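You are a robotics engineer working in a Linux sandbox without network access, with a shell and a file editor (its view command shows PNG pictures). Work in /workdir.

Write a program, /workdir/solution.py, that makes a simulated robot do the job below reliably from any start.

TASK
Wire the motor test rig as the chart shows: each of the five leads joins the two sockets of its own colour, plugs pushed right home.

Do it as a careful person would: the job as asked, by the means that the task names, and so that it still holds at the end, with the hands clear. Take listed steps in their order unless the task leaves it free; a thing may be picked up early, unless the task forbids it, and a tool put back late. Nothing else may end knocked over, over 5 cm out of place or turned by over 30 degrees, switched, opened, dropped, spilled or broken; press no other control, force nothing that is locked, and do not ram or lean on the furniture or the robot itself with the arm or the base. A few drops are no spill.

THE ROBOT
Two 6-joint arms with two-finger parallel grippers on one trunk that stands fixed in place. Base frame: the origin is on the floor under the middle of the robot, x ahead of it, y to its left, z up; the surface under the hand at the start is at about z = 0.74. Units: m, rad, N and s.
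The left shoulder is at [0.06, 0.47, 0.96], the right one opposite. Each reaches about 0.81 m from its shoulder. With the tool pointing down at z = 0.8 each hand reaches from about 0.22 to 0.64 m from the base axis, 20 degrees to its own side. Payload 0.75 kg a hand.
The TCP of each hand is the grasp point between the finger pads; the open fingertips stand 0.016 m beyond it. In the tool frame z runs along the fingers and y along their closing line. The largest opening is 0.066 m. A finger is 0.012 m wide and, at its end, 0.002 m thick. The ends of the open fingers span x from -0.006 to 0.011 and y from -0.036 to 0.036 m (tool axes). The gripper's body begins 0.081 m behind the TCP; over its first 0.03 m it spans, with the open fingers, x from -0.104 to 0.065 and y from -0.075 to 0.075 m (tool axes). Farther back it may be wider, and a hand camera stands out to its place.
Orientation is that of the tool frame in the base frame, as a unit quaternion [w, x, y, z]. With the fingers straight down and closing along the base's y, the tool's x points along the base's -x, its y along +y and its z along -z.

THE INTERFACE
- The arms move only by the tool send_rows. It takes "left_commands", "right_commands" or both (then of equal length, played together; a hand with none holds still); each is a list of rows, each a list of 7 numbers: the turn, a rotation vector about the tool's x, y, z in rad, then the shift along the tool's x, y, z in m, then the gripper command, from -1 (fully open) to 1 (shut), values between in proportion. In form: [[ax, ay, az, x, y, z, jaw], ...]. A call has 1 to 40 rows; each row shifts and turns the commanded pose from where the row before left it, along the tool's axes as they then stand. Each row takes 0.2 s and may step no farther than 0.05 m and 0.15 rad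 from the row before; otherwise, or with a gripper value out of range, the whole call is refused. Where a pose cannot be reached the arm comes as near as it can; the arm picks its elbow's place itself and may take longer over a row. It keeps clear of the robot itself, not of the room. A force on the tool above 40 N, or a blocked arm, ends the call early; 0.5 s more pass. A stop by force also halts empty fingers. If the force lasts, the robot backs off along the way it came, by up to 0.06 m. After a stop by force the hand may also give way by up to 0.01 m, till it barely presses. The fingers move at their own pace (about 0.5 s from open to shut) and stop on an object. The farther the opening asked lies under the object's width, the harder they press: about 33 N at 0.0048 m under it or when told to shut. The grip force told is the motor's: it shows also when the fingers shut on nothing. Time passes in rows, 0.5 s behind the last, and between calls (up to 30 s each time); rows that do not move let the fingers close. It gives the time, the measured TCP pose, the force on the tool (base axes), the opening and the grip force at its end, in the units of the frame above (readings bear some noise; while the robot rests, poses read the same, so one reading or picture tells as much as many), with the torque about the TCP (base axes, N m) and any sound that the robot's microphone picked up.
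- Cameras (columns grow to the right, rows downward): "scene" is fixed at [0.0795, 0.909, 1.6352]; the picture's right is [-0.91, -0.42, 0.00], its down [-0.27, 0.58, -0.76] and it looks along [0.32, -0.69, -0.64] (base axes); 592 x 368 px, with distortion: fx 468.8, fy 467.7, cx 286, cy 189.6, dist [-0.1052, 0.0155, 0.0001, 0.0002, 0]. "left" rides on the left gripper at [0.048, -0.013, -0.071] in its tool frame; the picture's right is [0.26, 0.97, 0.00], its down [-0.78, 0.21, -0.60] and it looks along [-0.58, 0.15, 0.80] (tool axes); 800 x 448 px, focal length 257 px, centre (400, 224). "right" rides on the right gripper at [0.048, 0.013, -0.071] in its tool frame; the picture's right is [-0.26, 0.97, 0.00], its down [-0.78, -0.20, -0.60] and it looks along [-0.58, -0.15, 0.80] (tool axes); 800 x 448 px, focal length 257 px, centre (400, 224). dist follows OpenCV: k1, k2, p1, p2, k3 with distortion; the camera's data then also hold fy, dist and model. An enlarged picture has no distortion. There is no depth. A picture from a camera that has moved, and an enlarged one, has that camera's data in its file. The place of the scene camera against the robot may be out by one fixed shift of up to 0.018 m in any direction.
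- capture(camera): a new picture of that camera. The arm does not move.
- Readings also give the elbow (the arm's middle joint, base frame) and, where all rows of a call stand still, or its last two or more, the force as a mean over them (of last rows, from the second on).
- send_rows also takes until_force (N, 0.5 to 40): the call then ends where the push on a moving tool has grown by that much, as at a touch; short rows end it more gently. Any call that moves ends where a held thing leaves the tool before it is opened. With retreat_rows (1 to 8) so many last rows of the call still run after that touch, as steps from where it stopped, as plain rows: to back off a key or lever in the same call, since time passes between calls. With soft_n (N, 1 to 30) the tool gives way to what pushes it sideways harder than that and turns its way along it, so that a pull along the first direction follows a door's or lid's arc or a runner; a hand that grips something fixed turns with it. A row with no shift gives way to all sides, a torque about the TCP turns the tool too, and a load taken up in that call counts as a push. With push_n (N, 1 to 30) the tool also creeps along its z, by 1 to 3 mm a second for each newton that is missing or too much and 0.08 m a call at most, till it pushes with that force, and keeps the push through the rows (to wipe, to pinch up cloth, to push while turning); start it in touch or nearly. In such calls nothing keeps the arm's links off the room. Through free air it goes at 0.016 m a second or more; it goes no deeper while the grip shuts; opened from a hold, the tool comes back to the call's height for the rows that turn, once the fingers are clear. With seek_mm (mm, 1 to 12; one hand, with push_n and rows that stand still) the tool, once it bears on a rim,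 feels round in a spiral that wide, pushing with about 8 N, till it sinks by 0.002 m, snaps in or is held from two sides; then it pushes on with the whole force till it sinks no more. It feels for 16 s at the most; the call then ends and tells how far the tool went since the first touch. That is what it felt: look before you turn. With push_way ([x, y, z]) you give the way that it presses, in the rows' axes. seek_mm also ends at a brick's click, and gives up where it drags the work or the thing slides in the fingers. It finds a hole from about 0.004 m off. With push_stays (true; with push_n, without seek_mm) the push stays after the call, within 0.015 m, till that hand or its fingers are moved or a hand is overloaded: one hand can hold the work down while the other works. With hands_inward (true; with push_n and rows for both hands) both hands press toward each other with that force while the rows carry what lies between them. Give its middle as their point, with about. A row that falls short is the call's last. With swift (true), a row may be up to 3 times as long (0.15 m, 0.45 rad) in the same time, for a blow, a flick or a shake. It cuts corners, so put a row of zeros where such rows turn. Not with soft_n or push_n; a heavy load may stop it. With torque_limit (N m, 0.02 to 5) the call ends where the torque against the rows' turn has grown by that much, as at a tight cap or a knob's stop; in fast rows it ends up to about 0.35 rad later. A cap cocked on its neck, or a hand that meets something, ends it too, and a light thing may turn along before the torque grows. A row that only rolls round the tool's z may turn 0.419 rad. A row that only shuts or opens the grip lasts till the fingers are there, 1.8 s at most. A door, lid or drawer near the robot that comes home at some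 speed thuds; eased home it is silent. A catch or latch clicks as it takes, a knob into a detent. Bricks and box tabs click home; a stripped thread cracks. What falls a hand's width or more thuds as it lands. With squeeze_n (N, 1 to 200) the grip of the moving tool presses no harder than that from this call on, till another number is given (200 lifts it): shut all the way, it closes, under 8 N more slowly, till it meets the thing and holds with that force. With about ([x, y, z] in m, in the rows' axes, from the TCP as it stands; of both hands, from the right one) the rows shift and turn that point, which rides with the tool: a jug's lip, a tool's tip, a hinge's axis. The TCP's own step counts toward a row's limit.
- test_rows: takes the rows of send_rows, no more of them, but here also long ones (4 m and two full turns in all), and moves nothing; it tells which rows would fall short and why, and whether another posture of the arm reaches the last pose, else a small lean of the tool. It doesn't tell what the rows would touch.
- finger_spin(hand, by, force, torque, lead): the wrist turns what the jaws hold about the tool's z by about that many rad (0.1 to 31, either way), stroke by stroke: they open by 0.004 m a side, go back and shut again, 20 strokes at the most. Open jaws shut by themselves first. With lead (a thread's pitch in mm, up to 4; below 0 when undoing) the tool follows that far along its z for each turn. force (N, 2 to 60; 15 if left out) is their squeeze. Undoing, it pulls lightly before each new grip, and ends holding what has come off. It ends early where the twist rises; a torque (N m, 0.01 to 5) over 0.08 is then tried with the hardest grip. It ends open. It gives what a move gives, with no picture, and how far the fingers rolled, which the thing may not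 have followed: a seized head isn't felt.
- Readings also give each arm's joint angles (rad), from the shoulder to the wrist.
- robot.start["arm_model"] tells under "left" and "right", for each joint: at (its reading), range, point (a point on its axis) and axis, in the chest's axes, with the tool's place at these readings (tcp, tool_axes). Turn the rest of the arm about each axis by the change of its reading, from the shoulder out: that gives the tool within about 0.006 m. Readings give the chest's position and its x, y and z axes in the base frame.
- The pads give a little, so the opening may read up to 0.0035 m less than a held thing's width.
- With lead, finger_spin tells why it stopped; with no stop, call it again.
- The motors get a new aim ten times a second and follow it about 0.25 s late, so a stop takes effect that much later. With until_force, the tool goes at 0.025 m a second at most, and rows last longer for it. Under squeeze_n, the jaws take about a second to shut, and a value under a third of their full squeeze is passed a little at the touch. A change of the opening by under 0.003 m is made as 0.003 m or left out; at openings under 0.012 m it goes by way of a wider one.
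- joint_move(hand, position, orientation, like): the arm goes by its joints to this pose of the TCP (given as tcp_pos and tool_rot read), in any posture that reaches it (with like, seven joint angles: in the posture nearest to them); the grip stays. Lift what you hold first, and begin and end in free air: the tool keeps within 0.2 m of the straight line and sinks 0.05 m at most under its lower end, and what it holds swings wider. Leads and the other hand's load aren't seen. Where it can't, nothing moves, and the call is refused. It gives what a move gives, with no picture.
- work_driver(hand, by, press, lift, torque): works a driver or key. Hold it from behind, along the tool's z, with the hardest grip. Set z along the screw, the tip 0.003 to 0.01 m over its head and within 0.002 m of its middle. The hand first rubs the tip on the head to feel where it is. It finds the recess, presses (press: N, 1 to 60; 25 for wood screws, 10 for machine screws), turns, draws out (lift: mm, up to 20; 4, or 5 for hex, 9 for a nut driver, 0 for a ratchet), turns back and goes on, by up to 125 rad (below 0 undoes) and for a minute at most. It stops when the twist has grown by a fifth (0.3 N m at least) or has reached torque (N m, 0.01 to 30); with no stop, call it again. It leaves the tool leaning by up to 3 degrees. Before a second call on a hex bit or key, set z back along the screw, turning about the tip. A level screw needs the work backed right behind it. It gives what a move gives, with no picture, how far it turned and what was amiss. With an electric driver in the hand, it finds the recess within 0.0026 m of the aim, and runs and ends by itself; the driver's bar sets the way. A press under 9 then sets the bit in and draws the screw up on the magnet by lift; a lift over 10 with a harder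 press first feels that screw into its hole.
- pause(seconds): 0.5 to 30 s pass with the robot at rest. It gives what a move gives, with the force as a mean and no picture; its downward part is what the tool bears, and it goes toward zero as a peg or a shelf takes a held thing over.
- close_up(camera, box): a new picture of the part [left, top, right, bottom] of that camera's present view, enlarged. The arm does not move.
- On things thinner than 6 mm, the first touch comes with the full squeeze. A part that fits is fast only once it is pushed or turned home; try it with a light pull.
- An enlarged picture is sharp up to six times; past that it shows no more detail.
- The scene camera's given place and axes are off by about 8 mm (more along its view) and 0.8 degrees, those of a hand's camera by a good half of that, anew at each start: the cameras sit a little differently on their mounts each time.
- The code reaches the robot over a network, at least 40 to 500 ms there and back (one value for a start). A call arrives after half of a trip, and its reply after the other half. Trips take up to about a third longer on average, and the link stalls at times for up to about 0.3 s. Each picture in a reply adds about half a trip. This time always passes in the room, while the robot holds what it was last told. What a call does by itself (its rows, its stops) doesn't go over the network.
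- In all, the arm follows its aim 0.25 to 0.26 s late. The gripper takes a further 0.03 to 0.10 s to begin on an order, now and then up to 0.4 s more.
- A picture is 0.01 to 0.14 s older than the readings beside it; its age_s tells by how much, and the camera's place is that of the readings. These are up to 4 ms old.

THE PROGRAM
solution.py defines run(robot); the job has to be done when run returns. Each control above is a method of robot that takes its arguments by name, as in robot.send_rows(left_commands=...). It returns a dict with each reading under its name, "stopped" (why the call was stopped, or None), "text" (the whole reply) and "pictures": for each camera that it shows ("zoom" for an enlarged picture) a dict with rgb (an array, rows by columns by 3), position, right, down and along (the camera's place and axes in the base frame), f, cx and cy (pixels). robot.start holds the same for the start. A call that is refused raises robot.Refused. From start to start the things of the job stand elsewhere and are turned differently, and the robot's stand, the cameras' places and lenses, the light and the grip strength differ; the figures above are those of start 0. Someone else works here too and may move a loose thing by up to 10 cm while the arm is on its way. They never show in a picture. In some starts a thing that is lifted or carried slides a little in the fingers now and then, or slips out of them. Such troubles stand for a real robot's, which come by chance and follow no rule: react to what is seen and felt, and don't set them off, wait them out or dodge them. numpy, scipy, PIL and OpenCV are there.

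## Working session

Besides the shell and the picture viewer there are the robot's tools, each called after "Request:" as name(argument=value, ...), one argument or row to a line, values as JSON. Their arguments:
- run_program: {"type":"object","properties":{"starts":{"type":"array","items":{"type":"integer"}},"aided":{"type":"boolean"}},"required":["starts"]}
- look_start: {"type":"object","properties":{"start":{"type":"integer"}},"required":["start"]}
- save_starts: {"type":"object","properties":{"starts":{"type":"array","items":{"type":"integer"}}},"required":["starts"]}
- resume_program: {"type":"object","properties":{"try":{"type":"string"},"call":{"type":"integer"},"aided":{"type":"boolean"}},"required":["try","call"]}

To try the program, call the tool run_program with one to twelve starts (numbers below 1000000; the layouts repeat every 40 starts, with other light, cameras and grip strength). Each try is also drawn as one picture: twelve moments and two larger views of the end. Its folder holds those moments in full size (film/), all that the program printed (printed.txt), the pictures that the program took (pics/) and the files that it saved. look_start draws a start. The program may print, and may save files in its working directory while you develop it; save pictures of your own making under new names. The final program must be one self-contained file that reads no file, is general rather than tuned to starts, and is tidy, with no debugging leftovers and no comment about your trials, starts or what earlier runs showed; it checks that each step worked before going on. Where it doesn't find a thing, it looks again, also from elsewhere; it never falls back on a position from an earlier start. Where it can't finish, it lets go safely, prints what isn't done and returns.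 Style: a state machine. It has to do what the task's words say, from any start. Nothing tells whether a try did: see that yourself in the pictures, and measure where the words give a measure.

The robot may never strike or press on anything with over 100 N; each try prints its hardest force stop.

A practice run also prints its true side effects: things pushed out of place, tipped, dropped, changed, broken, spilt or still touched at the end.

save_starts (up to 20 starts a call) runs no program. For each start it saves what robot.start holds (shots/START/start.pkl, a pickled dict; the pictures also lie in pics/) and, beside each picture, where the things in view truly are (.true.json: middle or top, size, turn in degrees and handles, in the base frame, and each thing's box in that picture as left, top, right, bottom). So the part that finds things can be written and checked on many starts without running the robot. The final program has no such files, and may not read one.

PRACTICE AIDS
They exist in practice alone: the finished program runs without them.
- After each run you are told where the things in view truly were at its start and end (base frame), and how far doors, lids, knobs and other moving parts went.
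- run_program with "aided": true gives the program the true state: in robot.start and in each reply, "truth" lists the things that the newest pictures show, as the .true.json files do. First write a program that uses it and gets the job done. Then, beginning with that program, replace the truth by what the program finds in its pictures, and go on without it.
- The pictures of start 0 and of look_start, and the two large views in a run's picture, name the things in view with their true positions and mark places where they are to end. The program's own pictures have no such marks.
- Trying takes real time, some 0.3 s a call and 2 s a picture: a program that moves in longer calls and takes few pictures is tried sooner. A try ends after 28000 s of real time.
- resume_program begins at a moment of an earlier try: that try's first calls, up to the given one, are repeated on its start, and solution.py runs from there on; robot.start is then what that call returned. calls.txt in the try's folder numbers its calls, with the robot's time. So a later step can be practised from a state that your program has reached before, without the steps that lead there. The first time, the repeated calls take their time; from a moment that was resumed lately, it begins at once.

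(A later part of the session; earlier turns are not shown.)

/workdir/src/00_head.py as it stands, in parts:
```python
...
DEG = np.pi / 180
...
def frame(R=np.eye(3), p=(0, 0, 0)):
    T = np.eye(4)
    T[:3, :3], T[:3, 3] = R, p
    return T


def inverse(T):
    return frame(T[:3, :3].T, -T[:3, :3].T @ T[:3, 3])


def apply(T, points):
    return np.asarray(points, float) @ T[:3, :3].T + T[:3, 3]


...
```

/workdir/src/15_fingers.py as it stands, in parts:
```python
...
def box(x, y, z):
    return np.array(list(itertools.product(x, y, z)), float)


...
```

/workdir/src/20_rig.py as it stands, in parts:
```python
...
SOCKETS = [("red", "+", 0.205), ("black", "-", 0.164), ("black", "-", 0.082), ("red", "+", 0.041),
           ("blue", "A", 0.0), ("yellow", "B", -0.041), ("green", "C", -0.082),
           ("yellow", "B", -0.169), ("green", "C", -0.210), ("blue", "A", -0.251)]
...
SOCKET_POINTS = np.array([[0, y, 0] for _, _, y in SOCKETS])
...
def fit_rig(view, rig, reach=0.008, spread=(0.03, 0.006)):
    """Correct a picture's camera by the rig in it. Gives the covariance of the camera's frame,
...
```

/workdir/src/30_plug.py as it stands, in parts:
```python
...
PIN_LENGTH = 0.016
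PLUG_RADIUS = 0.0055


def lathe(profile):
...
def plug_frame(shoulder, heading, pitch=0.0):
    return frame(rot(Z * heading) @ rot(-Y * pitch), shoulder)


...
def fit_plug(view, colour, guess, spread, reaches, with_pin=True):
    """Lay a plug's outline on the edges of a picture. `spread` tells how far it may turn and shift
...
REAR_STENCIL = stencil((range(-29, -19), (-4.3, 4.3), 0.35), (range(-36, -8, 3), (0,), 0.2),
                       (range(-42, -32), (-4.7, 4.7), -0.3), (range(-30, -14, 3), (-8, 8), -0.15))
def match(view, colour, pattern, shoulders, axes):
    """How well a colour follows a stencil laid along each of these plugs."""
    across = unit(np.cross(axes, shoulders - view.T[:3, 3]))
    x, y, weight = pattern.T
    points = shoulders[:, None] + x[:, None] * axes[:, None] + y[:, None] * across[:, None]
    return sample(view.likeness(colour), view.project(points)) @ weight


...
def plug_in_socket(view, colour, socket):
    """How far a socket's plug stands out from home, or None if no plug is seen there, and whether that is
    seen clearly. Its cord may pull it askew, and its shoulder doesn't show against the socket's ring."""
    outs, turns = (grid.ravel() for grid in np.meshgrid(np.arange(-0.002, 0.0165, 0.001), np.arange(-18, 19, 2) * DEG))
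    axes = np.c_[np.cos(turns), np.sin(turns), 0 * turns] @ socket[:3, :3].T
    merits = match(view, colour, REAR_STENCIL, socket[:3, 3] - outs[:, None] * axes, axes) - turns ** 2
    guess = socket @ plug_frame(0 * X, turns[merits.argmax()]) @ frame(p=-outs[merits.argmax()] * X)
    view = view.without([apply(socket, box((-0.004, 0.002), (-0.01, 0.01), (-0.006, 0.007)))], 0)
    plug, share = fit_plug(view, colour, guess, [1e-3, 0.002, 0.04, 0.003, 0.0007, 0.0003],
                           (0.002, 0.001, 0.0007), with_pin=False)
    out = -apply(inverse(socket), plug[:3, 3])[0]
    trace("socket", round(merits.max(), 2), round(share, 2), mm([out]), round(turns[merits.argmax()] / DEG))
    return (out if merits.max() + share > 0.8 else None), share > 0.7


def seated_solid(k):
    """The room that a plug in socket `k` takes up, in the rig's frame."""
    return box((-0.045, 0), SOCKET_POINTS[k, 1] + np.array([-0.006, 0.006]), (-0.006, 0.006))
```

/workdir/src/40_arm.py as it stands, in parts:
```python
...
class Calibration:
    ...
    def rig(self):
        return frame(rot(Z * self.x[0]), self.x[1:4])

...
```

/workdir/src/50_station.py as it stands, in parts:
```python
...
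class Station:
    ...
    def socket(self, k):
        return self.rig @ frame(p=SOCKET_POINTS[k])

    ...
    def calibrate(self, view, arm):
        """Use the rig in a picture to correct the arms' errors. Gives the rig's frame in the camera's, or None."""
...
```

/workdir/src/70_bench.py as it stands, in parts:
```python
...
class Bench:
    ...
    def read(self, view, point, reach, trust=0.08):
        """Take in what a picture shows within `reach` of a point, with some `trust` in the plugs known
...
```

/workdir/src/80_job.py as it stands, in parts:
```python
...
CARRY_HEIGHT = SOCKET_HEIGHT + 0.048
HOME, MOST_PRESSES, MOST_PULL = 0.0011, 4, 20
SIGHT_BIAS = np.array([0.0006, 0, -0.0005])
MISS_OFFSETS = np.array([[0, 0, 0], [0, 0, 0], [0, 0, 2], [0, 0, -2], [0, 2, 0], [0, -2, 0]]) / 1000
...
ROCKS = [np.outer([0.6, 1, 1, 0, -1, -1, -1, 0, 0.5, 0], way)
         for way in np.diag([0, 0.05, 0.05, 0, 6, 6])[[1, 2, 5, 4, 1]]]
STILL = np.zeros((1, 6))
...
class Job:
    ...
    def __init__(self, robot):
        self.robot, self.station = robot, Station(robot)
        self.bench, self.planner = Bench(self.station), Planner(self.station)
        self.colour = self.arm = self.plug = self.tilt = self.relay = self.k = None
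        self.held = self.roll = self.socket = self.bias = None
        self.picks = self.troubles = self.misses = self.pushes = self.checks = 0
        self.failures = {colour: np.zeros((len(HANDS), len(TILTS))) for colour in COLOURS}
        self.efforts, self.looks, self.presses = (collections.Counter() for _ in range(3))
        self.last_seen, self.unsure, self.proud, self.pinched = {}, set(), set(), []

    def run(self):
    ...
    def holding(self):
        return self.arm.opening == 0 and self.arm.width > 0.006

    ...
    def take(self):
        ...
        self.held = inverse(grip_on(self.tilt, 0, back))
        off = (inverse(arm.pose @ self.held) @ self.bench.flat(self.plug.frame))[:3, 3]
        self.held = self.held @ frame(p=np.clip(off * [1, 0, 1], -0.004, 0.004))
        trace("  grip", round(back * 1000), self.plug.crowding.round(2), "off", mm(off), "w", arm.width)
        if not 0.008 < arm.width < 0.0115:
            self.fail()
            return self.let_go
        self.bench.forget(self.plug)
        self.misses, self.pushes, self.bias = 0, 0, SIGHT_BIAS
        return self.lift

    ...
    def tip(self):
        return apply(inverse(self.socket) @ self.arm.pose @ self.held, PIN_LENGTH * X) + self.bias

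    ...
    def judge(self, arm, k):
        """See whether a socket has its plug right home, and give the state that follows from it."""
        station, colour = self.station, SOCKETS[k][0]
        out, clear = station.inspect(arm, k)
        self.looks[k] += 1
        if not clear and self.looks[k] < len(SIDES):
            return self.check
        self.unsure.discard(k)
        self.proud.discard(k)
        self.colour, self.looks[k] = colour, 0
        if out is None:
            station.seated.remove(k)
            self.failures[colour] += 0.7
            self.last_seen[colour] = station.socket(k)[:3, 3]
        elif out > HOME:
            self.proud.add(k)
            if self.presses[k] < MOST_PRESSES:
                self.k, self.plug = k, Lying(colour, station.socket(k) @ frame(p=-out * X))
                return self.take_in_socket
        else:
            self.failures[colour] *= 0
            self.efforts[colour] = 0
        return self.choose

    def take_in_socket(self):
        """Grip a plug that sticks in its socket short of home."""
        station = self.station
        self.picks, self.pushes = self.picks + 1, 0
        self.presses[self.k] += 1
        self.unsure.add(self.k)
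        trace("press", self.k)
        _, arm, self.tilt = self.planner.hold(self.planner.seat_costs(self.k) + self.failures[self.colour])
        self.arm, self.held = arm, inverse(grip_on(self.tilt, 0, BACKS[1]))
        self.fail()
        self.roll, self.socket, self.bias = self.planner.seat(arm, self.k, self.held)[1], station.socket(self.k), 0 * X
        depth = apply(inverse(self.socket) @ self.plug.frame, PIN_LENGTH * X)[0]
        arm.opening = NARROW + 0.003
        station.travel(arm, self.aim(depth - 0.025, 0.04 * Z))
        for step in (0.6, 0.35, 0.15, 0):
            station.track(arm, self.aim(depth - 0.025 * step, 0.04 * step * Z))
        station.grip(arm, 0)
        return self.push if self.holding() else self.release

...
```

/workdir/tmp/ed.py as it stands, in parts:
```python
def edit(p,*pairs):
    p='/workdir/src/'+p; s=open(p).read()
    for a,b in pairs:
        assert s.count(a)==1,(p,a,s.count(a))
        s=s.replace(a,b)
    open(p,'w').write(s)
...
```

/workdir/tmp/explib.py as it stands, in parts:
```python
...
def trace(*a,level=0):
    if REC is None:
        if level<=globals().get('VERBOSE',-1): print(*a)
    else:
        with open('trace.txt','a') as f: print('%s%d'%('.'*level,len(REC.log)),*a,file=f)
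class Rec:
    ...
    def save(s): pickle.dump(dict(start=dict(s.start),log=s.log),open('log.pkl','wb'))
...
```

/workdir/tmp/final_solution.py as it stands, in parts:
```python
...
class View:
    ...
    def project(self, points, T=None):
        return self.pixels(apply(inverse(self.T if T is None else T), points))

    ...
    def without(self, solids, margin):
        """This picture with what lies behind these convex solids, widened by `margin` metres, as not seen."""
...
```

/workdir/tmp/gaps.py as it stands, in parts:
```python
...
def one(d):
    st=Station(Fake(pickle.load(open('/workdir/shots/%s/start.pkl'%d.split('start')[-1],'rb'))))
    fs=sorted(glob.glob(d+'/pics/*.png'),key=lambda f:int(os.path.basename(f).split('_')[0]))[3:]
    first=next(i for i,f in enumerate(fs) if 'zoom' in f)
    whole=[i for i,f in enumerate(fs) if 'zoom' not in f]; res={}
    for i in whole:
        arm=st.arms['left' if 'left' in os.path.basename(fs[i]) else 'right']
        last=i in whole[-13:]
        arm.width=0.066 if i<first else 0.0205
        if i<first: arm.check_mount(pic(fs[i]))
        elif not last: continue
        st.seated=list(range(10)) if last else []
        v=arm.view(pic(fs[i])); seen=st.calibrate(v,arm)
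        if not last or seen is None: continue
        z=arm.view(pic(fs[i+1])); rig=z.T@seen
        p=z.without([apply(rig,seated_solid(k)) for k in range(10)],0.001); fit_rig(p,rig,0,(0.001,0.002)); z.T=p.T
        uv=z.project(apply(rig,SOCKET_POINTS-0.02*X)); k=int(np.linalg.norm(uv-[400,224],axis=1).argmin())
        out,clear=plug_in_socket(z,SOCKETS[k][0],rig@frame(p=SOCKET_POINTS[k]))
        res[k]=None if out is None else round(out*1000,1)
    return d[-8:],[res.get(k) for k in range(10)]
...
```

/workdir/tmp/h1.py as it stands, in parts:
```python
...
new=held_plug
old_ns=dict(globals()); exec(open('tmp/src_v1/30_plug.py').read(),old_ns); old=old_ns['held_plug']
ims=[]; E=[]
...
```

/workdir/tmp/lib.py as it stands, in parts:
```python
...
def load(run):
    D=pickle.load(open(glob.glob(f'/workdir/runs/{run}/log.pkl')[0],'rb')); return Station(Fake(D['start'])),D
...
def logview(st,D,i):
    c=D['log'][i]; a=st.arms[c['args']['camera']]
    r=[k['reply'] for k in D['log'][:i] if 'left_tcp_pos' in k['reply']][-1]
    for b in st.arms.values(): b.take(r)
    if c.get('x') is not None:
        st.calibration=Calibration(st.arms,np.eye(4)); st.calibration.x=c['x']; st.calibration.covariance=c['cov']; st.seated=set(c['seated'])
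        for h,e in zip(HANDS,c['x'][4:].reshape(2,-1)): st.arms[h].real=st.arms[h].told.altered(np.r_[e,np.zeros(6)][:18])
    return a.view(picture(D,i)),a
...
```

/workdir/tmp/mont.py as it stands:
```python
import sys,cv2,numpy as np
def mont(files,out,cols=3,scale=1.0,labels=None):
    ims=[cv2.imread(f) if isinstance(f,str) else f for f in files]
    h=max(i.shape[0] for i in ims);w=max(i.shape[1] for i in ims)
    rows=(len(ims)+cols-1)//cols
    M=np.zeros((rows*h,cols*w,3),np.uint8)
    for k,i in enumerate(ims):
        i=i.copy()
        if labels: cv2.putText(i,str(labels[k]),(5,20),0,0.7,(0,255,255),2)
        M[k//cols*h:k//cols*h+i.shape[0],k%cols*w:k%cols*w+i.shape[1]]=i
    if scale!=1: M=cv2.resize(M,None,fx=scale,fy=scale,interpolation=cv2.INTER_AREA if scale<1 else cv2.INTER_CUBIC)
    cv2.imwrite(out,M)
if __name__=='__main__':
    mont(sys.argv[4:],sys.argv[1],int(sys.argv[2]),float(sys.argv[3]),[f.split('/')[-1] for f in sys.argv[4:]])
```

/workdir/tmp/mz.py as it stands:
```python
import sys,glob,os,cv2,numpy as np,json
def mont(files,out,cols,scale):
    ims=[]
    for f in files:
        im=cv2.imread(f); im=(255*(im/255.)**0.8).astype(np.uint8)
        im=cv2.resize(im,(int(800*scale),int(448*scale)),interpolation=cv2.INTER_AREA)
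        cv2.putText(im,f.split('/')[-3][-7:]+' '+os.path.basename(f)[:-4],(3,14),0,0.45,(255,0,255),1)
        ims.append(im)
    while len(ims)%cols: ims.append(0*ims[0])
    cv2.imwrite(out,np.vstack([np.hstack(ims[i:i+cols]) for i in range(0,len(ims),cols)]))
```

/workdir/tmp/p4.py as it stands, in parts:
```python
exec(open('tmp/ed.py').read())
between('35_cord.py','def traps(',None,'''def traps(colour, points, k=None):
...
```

```bash
cd /workdir && python3 - <<'EOF'
import glob,re
for d in sorted(glob.glob('runs/02[0-3]_start*')):
    L=[l.strip() for l in open(d+'/trace.txt')]
    for i,l in enumerate(L):
        if re.match(r'\d+ press',l):
            prev=[x for x in L[:i] if re.match(r'\d+ socket',x)][-1].split()[4]
            out=[]
            for x in L[i+1:]:
                w=x.split()
                if len(w)>2 and w[1]=='bear': out.append(('r' if w[2]!='1' else '')+w[3]+'/'+w[6])
                elif len(w)>2 and w[1]=='push': out.append(w[2])
                elif len(w)>2 and w[1]=='socket': out.append('-> '+w[4]); break
            print(d[5:],'k',l.split()[2],'out',prev,' '.join(out))
    p=open(d+'/printed.txt').read()
    if 'push:' in p: print('     ',d[5:],[x[:70] for x in p.split('\n') if x.startswith('push:')])
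EOF
sed -n '/def push/,/def regrip/p' src/80_job.py
```

```text
020_start18 k 9 out 8.6 7.0/18 7.0/24 7.1/28 7.3/25 8.2/27 r11.8/23 r12.7/28 r12.8/32 r12.9/28 r14.0/26 NO 14.6/17 14.7/24 14.9/25 14.9/25 15.1/29 r16.2/27 r17.4/21 r17.2/33 r17.3/25 r18.4/26 NO -> 7.1
      020_start24 ['push: stopped in row 2 (left hand): the force on the tool passed its l']
020_start29 k 6 out 1.7 13.9/18 14.0/30 14.2/20 14.2/30 14.2/34 r17.0/17 r19.2/20 r19.7/24 r19.5/33 r24.2/15 NO -> 1.0
      020_start29 ['push: stopped in row 4 (right hand): the force on the tool passed its ']
020_start44 k 6 out 1.7 13.7/6 13.8/25 14.0/23 14.1/22 14.6/28 r16.4/25 r17.2/23 r17.4/22 r17.5/22 r17.6/24 NO -> 1.2
020_start49 k 8 out 6.7 9.0/13 9.4/18 10.6/22 15.0/19 snap -> 0.4
020_start50 k 9 out 1.3 14.7/17 14.8/22 14.8/25 15.0/30 15.1/24 r20.5/18 r23.0/22 NO -> 0.5
      020_start55 ['push: stopped in row 2 (left hand): the force on the tool passed its l']
      020_start61 ['push: stopped in row 2 (left hand): the force on the tool passed its l']
021_start47 k 7 out 2.6 14.3/10 14.9/20 14.8/26 14.9/31 14.9/30 r16.3/22 r17.3/24 r17.4/22 r17.4/21 r19.4/20 NO -> 1.0
      021_start47 ['push: stopped in row 3 (right hand): the force on the tool passed its ', 'push: stopped in row 3 (right hand): the force on the tool passed its ', 'push: stopped in row 4 (right hand): the force on the tool passed its ']
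      021_start58 ['push: stopped in row 4 (left hand): the force on the tool passed its l']
021_start60 k 7 out 1.2 13.9/17 13.9/15 13.9/19 13.9/19 14.1/34 r18.3/18 r19.8/18 r19.9/19 r20.0/16 r26.1/19 NO -> 0.7
021_start95 k 2 out 4.5 10.6/21 11.5/18 15.3/16 snap -> 0.2
      021_start95 ['push: stopped in row 7 (left hand): the force on the tool passed its l']
022_start106 k 1 out 1.8 14.3/7 15.6/13 15.8/19 15.9/25 16.0/27 r16.3/22 r17.2/23 r17.3/26 r17.4/26 r18.2/23 NO -> 0.4
022_start107 k 4 out 2.4 13.0/18 14.6/17 14.6/27 14.7/28 14.7/29 r21.1/17 r22.9/21 NO -> 0.5
022_start42 k 3 out 1.4 15.6/27 15.7/27 15.8/30 15.9/32 15.9/33 r15.8/19 r17.0/26 r17.0/35 r17.1/29 NO -> 0.5
      022_start42 ['push: stopped in row 3 (left hand): the force on the tool passed its l']
023_start57 k 7 out 1.1 13.3/22 13.4/21 13.6/25 13.6/28 13.7/31 r14.8/29 r15.5/29 r15.4/34 r15.4/33 r15.9/22 NO -> 1.3
023_start57 k 7 out 1.3 14.1/21 14.5/27 14.6/29 14.7/28 14.7/30 r15.7/18 r16.3/24 r16.4/35 r16.4/24 r19.0/21 NO -> 0.8
023_start63 k 0 out 1.3 15.2/15 15.3/25 15.3/27 15.5/26 15.5/31 r21.8/18 r28.1/22 NO -> -0.2
023_start65 k 7 out 1.4 15.0/13 14.9/24 15.0/20 15.1/24 15.3/30 r16.5/22 r17.5/20 r17.5/27 r17.5/20 r18.0/25 NO -> 0.9
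      023_start68 ['push: stopped in row 2 (right hand): the force on the tool passed its ']
    def push(self):
        """Push straight on, harder and harder, till the plug snaps home; where it binds, rock it."""
        station, arm = self.station, self.arm
        aside, station.heard, most = self.tip() * [0, 1, 1], "", 0
        self.pushes += 1
        try:
            for force, sways in [(force, STILL) for force in (7, 11, 14, 17, 20)] + [(20, rock) for rock in ROCKS]:
                most = min(force, most + (32 - np.linalg.norm(arm.force)) / 2) if force > 11 else force
                self.bear(self.tip()[0] + 0.001, aside, most, sways)
                trace("   bear", len(sways), mm(self.tip()), round(np.linalg.norm(arm.force)), level=1)
                if "snap" in station.heard or self.tip()[0] > PIN_LENGTH + 0.006:
                    break
            if "snap" in station.heard:
                self.bear(self.tip()[0] + 0.001, aside, most)
            self.bear(self.tip()[0], aside, 0)
        except Trouble as trouble:
            print(f"push: {trouble}")
        trace("  push", station.heard or "NO SNAP", mm(self.tip()))
        if "snap" in station.heard or not self.holding() or self.tip()[0] > 0.014:
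            return self.release
        if self.tip()[0] < 0.007 and self.k not in station.seated:
            return self.back_off
        return self.regrip if self.pushes < 3 else self.release

    def regrip(self):
```

```bash
cd /workdir && sed -e 's/res\[k\]=None if out is None else round(out\*1000,1)/c=apply(inverse(rig),z.T[:3,3])-SOCKET_POINTS[k]+0.03*X; res[k]=(k,out*1000,-c[0]\/c[2],c[1]\/c[2],arm.side)/' -e '/^if __name__/,$d' tmp/gaps.py > tmp/gaps2.py && cat >> tmp/gaps2.py <<'EOF'
if __name__=='__main__':
    with Pool(4) as P: A=np.array([x for r in P.map(one,sorted(glob.glob('/workdir/runs/'+sys.argv[1]))) for x in r[1] if x])
    np.save('/workdir/tmp/gaps.npy',A)
    for k in range(10):
        a=A[A[:,0]==k]; print(k,SOCKETS[k][0],'out',a[:,1].mean().round(2),a[:,1].std().round(2),'slope x',a[:,2].mean().round(2),a[:,2].std().round(2),'y',a[:,3].mean().round(2))
    A=A[A[:,1]<0.9]
    for cols in ([2],[2,3],[2,3,4]):
        M=np.c_[A[:,cols],np.ones(len(A))]; c=np.linalg.lstsq(M,A[:,1],rcond=None)[0]; print(cols,c.round(2),(A[:,1]-M@c).std().round(3),abs(A[:,1]-M@c).max().round(2),A[:,1].std().round(3))
EOF
python3 tmp/gaps2.py '024_start*'
```

```text
multiprocessing.pool.RemoteTraceback: 
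"""
Traceback (most recent call last):
  File "/workdir/tmp/gaps2.py", line 28, in one
    c=apply(inverse(rig),z.T[:3,3])-SOCKET_POINTS[k]+0.03*X; res[k]=(k,out*1000,-c[0]/c[2],c[1]/c[2],arm.side)
                                                                       ~~~^~~~~
TypeError: unsupported operand type(s) for *: 'NoneType' and 'int'
"""

The above exception was the direct cause of the following exception:

Traceback (most recent call last):
  File "/workdir/tmp/gaps2.py", line 31, in <module>
    with Pool(4) as P: A=np.array([x for r in P.map(one,sorted(glob.glob('/workdir/runs/'+sys.argv[1]))) for x in r[1] if x])
                                              ~~~~~^^^^^^^^^^^^^^^^^^^^^^^^^^^^^^^^^^^^^^^^^^^^^^^^^^^^^
TypeError: unsupported operand type(s) for *: 'NoneType' and 'int'
```

```bash
cd /workdir && sed -i 's/res\[k\]=(k,out\*1000,/res[k]=None if out is None else (k,out*1000,/' tmp/gaps2.py && python3 tmp/gaps2.py '024_start*'
```

```text
0 red out -0.14 0.04 slope x 0.12 0.06 y -0.05
1 black out -0.15 0.09 slope x 0.14 0.09 y -0.05
2 black out -0.08 0.15 slope x 0.21 0.19 y -0.02
3 red out 0.19 0.18 slope x 0.3 0.16 y -0.02
4 blue out 0.41 0.2 slope x 0.47 0.13 y -0.04
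5 yellow out 0.46 0.12 slope x 0.42 0.16 y 0.04
6 green out 0.3 0.17 slope x 0.27 0.15 y 0.06
7 yellow out 0.3 0.05 slope x 0.11 0.01 y 0.05
8 green out 0.09 0.06 slope x 0.11 0.01 y 0.05
9 blue out 0.09 0.31 slope x 0.1 0.01 y 0.05
[2] [ 1.04 -0.1 ] 0.173 0.37 0.25
[2, 3] [ 1.    0.94 -0.09] 0.16 0.54 0.25
[2, 3, 4] [ 1.24 -0.1  -0.12 -0.13] 0.131 0.4 0.25
```

```bash
cd /workdir && nproc && cat > tmp/droop.py <<'EOF'
exec(open('/workdir/tmp/lib.py').read())
import re
from multiprocessing import Pool
def trace(*a,**k): pass
def variant(view, colour, socket, pitch, dz=0.0):
    outs, turns = (grid.ravel() for grid in np.meshgrid(np.arange(-0.002, 0.0165, 0.001), np.arange(-18, 19, 2) * DEG))
    axes = np.c_[np.cos(turns), np.sin(turns), 0 * turns] @ socket[:3, :3].T
    merits = match(view, colour, REAR_STENCIL, socket[:3, 3] - outs[:, None] * axes, axes) - turns ** 2
    guess = socket @ plug_frame(dz * Z, turns[merits.argmax()], pitch) @ frame(p=-outs[merits.argmax()] * X)
    view = view.without([apply(socket, box((-0.004, 0.002), (-0.01, 0.01), (-0.006, 0.007)))], 0)
    plug, share = fit_plug(view, colour, guess, [1e-3, 0.002, 0.04, 0.003, 0.0007, 0.0003], (0.002, 0.001, 0.0007), with_pin=False)
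    return -apply(inverse(socket), plug[:3, 3])[0]*1000, share
def one(run):
    cv2.setNumThreads(1)
    st,D=load(run); rows=[]; state=None
    for l in open(f'/workdir/runs/{run}/trace.txt'):
        w=l.split()
        if len(w)==2 and w[0][0]=='.' and w[1].isupper(): state=w[1]
        if len(w)>2 and w[1]=='socket' and float(w[3])>0.7 and float(w[4])<3:
            i=max(j for j in range(int(w[0])+1) if j<len(D['log']) and D['log'][j]['name']=='close_up' and j<int(w[0]))
            if D['log'][i-1]['name']!='capture': continue
            v,a=logview(st,D,i-1); seen=st.calibrate(v,a)
            if seen is None: continue
            z,a=logview(st,D,i); rig=z.T@seen
            p=z.without([apply(rig,seated_solid(m)) for m in st.seated],0.001); fit_rig(p,rig,0,(0.001,0.002)); z.T=p.T
            uv=z.project(apply(rig,SOCKET_POINTS-0.02*X)); k=int(np.linalg.norm(uv-[400,224],axis=1).argmin())
            S=rig@frame(p=SOCKET_POINTS[k]); c=apply(inverse(S),z.T[:3,3])+0.03*X
            T=[t['centre'] for t in D['log'][i]['reply'].get('truth') or [] if t['name']==SOCKETS[k][0]+' plug']
            if not T: continue
            t=min(T,key=lambda t:np.linalg.norm(np.array(t)-S[:3,3])); x0=min((0.434,0.484,0.534),key=lambda x:abs(x-t[0]))
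            rows.append([int(run[:3]),int(run.split('start')[1]),i,state=='CHECK',k,round((x0-t[0])*1000),-c[0]/c[2],c[1]/c[2],float(w[4])]+[x for p in (0,1,2,3) for x in variant(z,SOCKETS[k][0],S,p*DEG)])
    return rows
if __name__=='__main__':
    with Pool(os.cpu_count()) as P: A=np.array([r for R in P.map(one,[os.path.basename(d) for d in sorted(glob.glob('/workdir/runs/02[0-3]_start*'))],1) for r in R],float)
    np.save('/workdir/tmp/droop.npy',A)
EOF
time python3 tmp/droop.py && python3 - <<'EOF'
import numpy as np
A=np.load('/workdir/tmp/droop.npy'); A=A[abs(A[:,8]-A[:,9])<0.5]; print(A.shape)
for chk in (1,0):
    for tr in (0,1):
        a=A[(A[:,3]==chk)&(A[:,5]==tr)]
        if not len(a): continue
        print('check' if chk else 'release','true',tr,len(a),'slope',a[:,6].mean().round(2),a[:,6].std().round(2))
        for p in range(4):
            o=a[:,9+2*p]; print('   pitch',p,'mean %.2f sd %.2f share %.3f'%(o.mean(),o.std(),a[:,10+2*p].mean()),[(t,int((o>t).sum())) for t in (0.5,0.6,0.7,0.8,1.1)], np.sort(o).round(1) if tr and p==2 else '')
EOF
```

```text
2
(1034, 17)
check true 0 531 slope 0.25 0.18
   pitch 0 mean 0.15 sd 0.28 share 0.946 [(0.5, 66), (0.6, 35), (0.7, 14), (0.8, 7), (1.1, 0)] 
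   pitch 1 mean 0.08 sd 0.23 share 0.947 [(0.5, 12), (0.6, 5), (0.7, 2), (0.8, 0), (1.1, 0)] 
   pitch 2 mean 0.01 sd 0.20 share 0.949 [(0.5, 4), (0.6, 2), (0.7, 0), (0.8, 0), (1.1, 0)] 
   pitch 3 mean -0.05 sd 0.21 share 0.951 [(0.5, 2), (0.6, 0), (0.7, 0), (0.8, 0), (1.1, 0)] 
check true 1 16 slope 0.31 0.22
   pitch 0 mean 0.87 sd 0.49 share 0.932 [(0.5, 12), (0.6, 11), (0.7, 11), (0.8, 10), (1.1, 3)] 
   pitch 1 mean 0.79 sd 0.36 share 0.930 [(0.5, 12), (0.6, 12), (0.7, 11), (0.8, 10), (1.1, 3)] 
   pitch 2 mean 0.71 sd 0.27 share 0.942 [(0.5, 12), (0.6, 11), (0.7, 8), (0.8, 6), (1.1, 2)] [0.3 0.3 0.4 0.4 0.6 0.6 0.6 0.6 0.7 0.7 0.8 0.8 0.9 1.  1.1 1.2]
   pitch 3 mean 0.59 sd 0.24 share 0.939 [(0.5, 9), (0.6, 8), (0.7, 5), (0.8, 4), (1.1, 0)] 
release true 0 483 slope 0.72 0.16
   pitch 0 mean 0.39 sd 0.28 share 0.929 [(0.5, 163), (0.6, 103), (0.7, 60), (0.8, 33), (1.1, 6)] 
   pitch 1 mean 0.08 sd 0.27 share 0.928 [(0.5, 28), (0.6, 16), (0.7, 6), (0.8, 4), (1.1, 0)] 
   pitch 2 mean -0.20 sd 0.28 share 0.921 [(0.5, 4), (0.6, 0), (0.7, 0), (0.8, 0), (1.1, 0)] 
   pitch 3 mean -0.47 sd 0.30 share 0.904 [(0.5, 0), (0.6, 0), (0.7, 0), (0.8, 0), (1.1, 0)] 
release true 1 1 slope 0.36 0.0
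   pitch 0 mean 1.28 sd 0.00 share 0.948 [(0.5, 1), (0.6, 1), (0.7, 1), (0.8, 1), (1.1, 1)] 
   pitch 1 mean 1.11 sd 0.00 share 0.948 [(0.5, 1), (0.6, 1), (0.7, 1), (0.8, 1), (1.1, 1)] 
   pitch 2 mean 0.95 sd 0.00 share 0.948 [(0.5, 1), (0.6, 1), (0.7, 1), (0.8, 1), (1.1, 0)] [0.9]
   pitch 3 mean 0.86 sd 0.00 share 0.949 [(0.5, 1), (0.6, 1), (0.7, 1), (0.8, 1), (1.1, 0)] 
real	1m22.244s
user	2m32.600s
sys	0m5.858s
```

```bash
cd /workdir && python3 - <<'EOF'
exec(open('/workdir/tmp/mz.py').read())
sel=[]
for s in (31,38):
    d=f'/workdir/runs/024_start{s}/'
    calls=[l.split() for l in open(d+'calls.txt')]
    j=[int(c[0]) for c in calls if c[3]=='joint_move']; print(s,j,[c[1] for c in calls if c[3]=='joint_move'])
    pc=[int(c[0]) for c in calls if c[3] in('capture','close_up')]
    fs=sorted(glob.glob(d+'pics/*.png'),key=lambda f:int(os.path.basename(f).split('_')[0]))[3:]
    i=max(n for n,c in enumerate(pc) if c<j[0]); print(pc[i-1:i+3],[' '.join(c[:2]) for c in calls[pc[i]:j[0]]])
    sel+=fs[i-1:i+2]
mont(sel,'/workdir/tmp/o.png',3,0.55)
EOF
```

```text
31 [528] ['1012.8']
[515, 518, 530, 532] ['519 997.1', '520 998.3', '521 999.4', '522 1000.5', '523 1002.2', '524 1004.0', '525 1007.5', '526 1009.2', '527 1011.0', '528 1012.8']
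38 [223] ['504.2']
[209, 213, 225, 229] ['214 488.5', '215 489.6', '216 490.6', '217 491.7', '218 493.4', '219 495.2', '220 498.7', '221 500.4', '222 502.3', '223 504.2']
```

View /workdir/tmp/o.png

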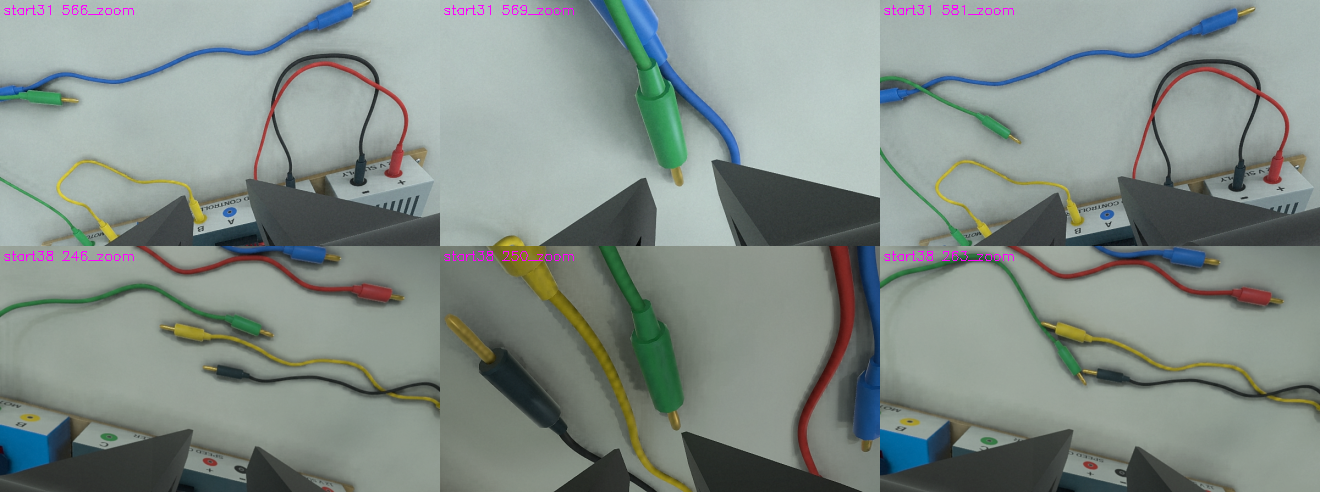

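```bash
cd /workdir && cp solution.py tmp/solution_024.py && python3 - <<'EOF'
exec(open('tmp/ed.py').read())
edit('30_plug.py',("""    guess = socket @ plug_frame(0 * X, turns[merits.argmax()]) @ frame(p=-outs[merits.argmax()] * X)
""","""    guess = socket @ plug_frame(0 * X, turns[merits.argmax()], DROOP) @ frame(p=-outs[merits.argmax()] * X)
"""),("""PLUG_RADIUS = 0.0055
""","""PLUG_RADIUS = 0.0055
DROOP = 2 * DEG
"""),("""seen clearly. Its cord may pull it askew, and its shoulder doesn't show against the socket's ring.""",
"""seen clearly. It droops, its cord may pull it askew, and its shoulder doesn't show against the socket's ring."""))
edit('80_job.py',("""HOME, MOST_PRESSES, MOST_PULL = 0.0011, 4, 20
""","""# A plug is home if it is seen to stand out by less than HOME, with some SLACK for each further press it has had.
HOME, SLACK, MOST_PRESSES, MOST_PULL = 0.0006, 0.0002, 4, 20
"""),("""        self.held = self.roll = self.socket = self.bias = None
""","""        self.held = self.roll = self.socket = self.bias = self.nearly_home = None
"""),("""        self.misses, self.pushes, self.bias = 0, 0, SIGHT_BIAS
""","""        self.misses, self.pushes, self.bias, self.nearly_home = 0, 0, SIGHT_BIAS, False
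"""),("""        try:
            for force, sways in [(force, STILL) for force in (7, 11, 14, 17, 20)] + [(20, rock) for rock in ROCKS]:
""","""        rocks = [] if self.nearly_home else [(20, rock) for rock in ROCKS]
        try:
            for force, sways in [(force, STILL) for force in (7, 11, 14, 17, 20)] + rocks:
"""),("""        if "snap" in station.heard or not self.holding() or self.tip()[0] > 0.014:
""","""        if self.nearly_home or "snap" in station.heard or not self.holding() or self.tip()[0] > 0.014:
"""),("""        elif out > HOME:
""","""        elif out > HOME + SLACK * self.presses[k]:
"""),("""        depth = apply(inverse(self.socket) @ self.plug.frame, PIN_LENGTH * X)[0]
""","""        depth = apply(inverse(self.socket) @ self.plug.frame, PIN_LENGTH * X)[0]
        self.nearly_home = depth > PIN_LENGTH - 0.002 and self.presses[self.k] == 1
"""))
EOF
python3 tmp/final.py && diff tmp/solution_024.py tmp/final_solution.py; tmp/build.sh tmp/dev.py
```

```text
1962 lines; longest 120
unused top {'run'}
unused methods {'__init__'}
unread attrs set()
566a567
> DROOP = 2 * DEG
740c741
<     seen clearly. Its cord may pull it askew, and its shoulder doesn't show against the socket's ring."""
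---
>     seen clearly. It droops, its cord may pull it askew, and its shoulder doesn't show against the socket's ring."""
744c745
<     guess = socket @ plug_frame(0 * X, turns[merits.argmax()]) @ frame(p=-outs[merits.argmax()] * X)
---
>     guess = socket @ plug_frame(0 * X, turns[merits.argmax()], DROOP) @ frame(p=-outs[merits.argmax()] * X)
1473c1474,1475
< HOME, MOST_PRESSES, MOST_PULL = 0.0011, 4, 20
---
> # A plug is home if it is seen to stand out by less than HOME, with some SLACK for each further press it has had.
> HOME, SLACK, MOST_PRESSES, MOST_PULL = 0.0006, 0.0002, 4, 20
1497c1499
<         self.held = self.roll = self.socket = self.bias = None
---
>         self.held = self.roll = self.socket = self.bias = self.nearly_home = None
1722c1724
<         self.misses, self.pushes, self.bias = 0, 0, SIGHT_BIAS
---
>         self.misses, self.pushes, self.bias, self.nearly_home = 0, 0, SIGHT_BIAS, False
1840a1843
>         rocks = [] if self.nearly_home else [(20, rock) for rock in ROCKS]
1842c1845
<             for force, sways in [(force, STILL) for force in (7, 11, 14, 17, 20)] + [(20, rock) for rock in ROCKS]:
---
>             for force, sways in [(force, STILL) for force in (7, 11, 14, 17, 20)] + rocks:
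1852c1855
<         if "snap" in station.heard or not self.holding() or self.tip()[0] > 0.014:
---
>         if self.nearly_home or "snap" in station.heard or not self.holding() or self.tip()[0] > 0.014:
1887c1890
<         elif out > HOME:
---
>         elif out > HOME + SLACK * self.presses[k]:
1907a1911
>         self.nearly_home = depth > PIN_LENGTH - 0.002 and self.presses[self.k] == 1
2036 solution.py
```

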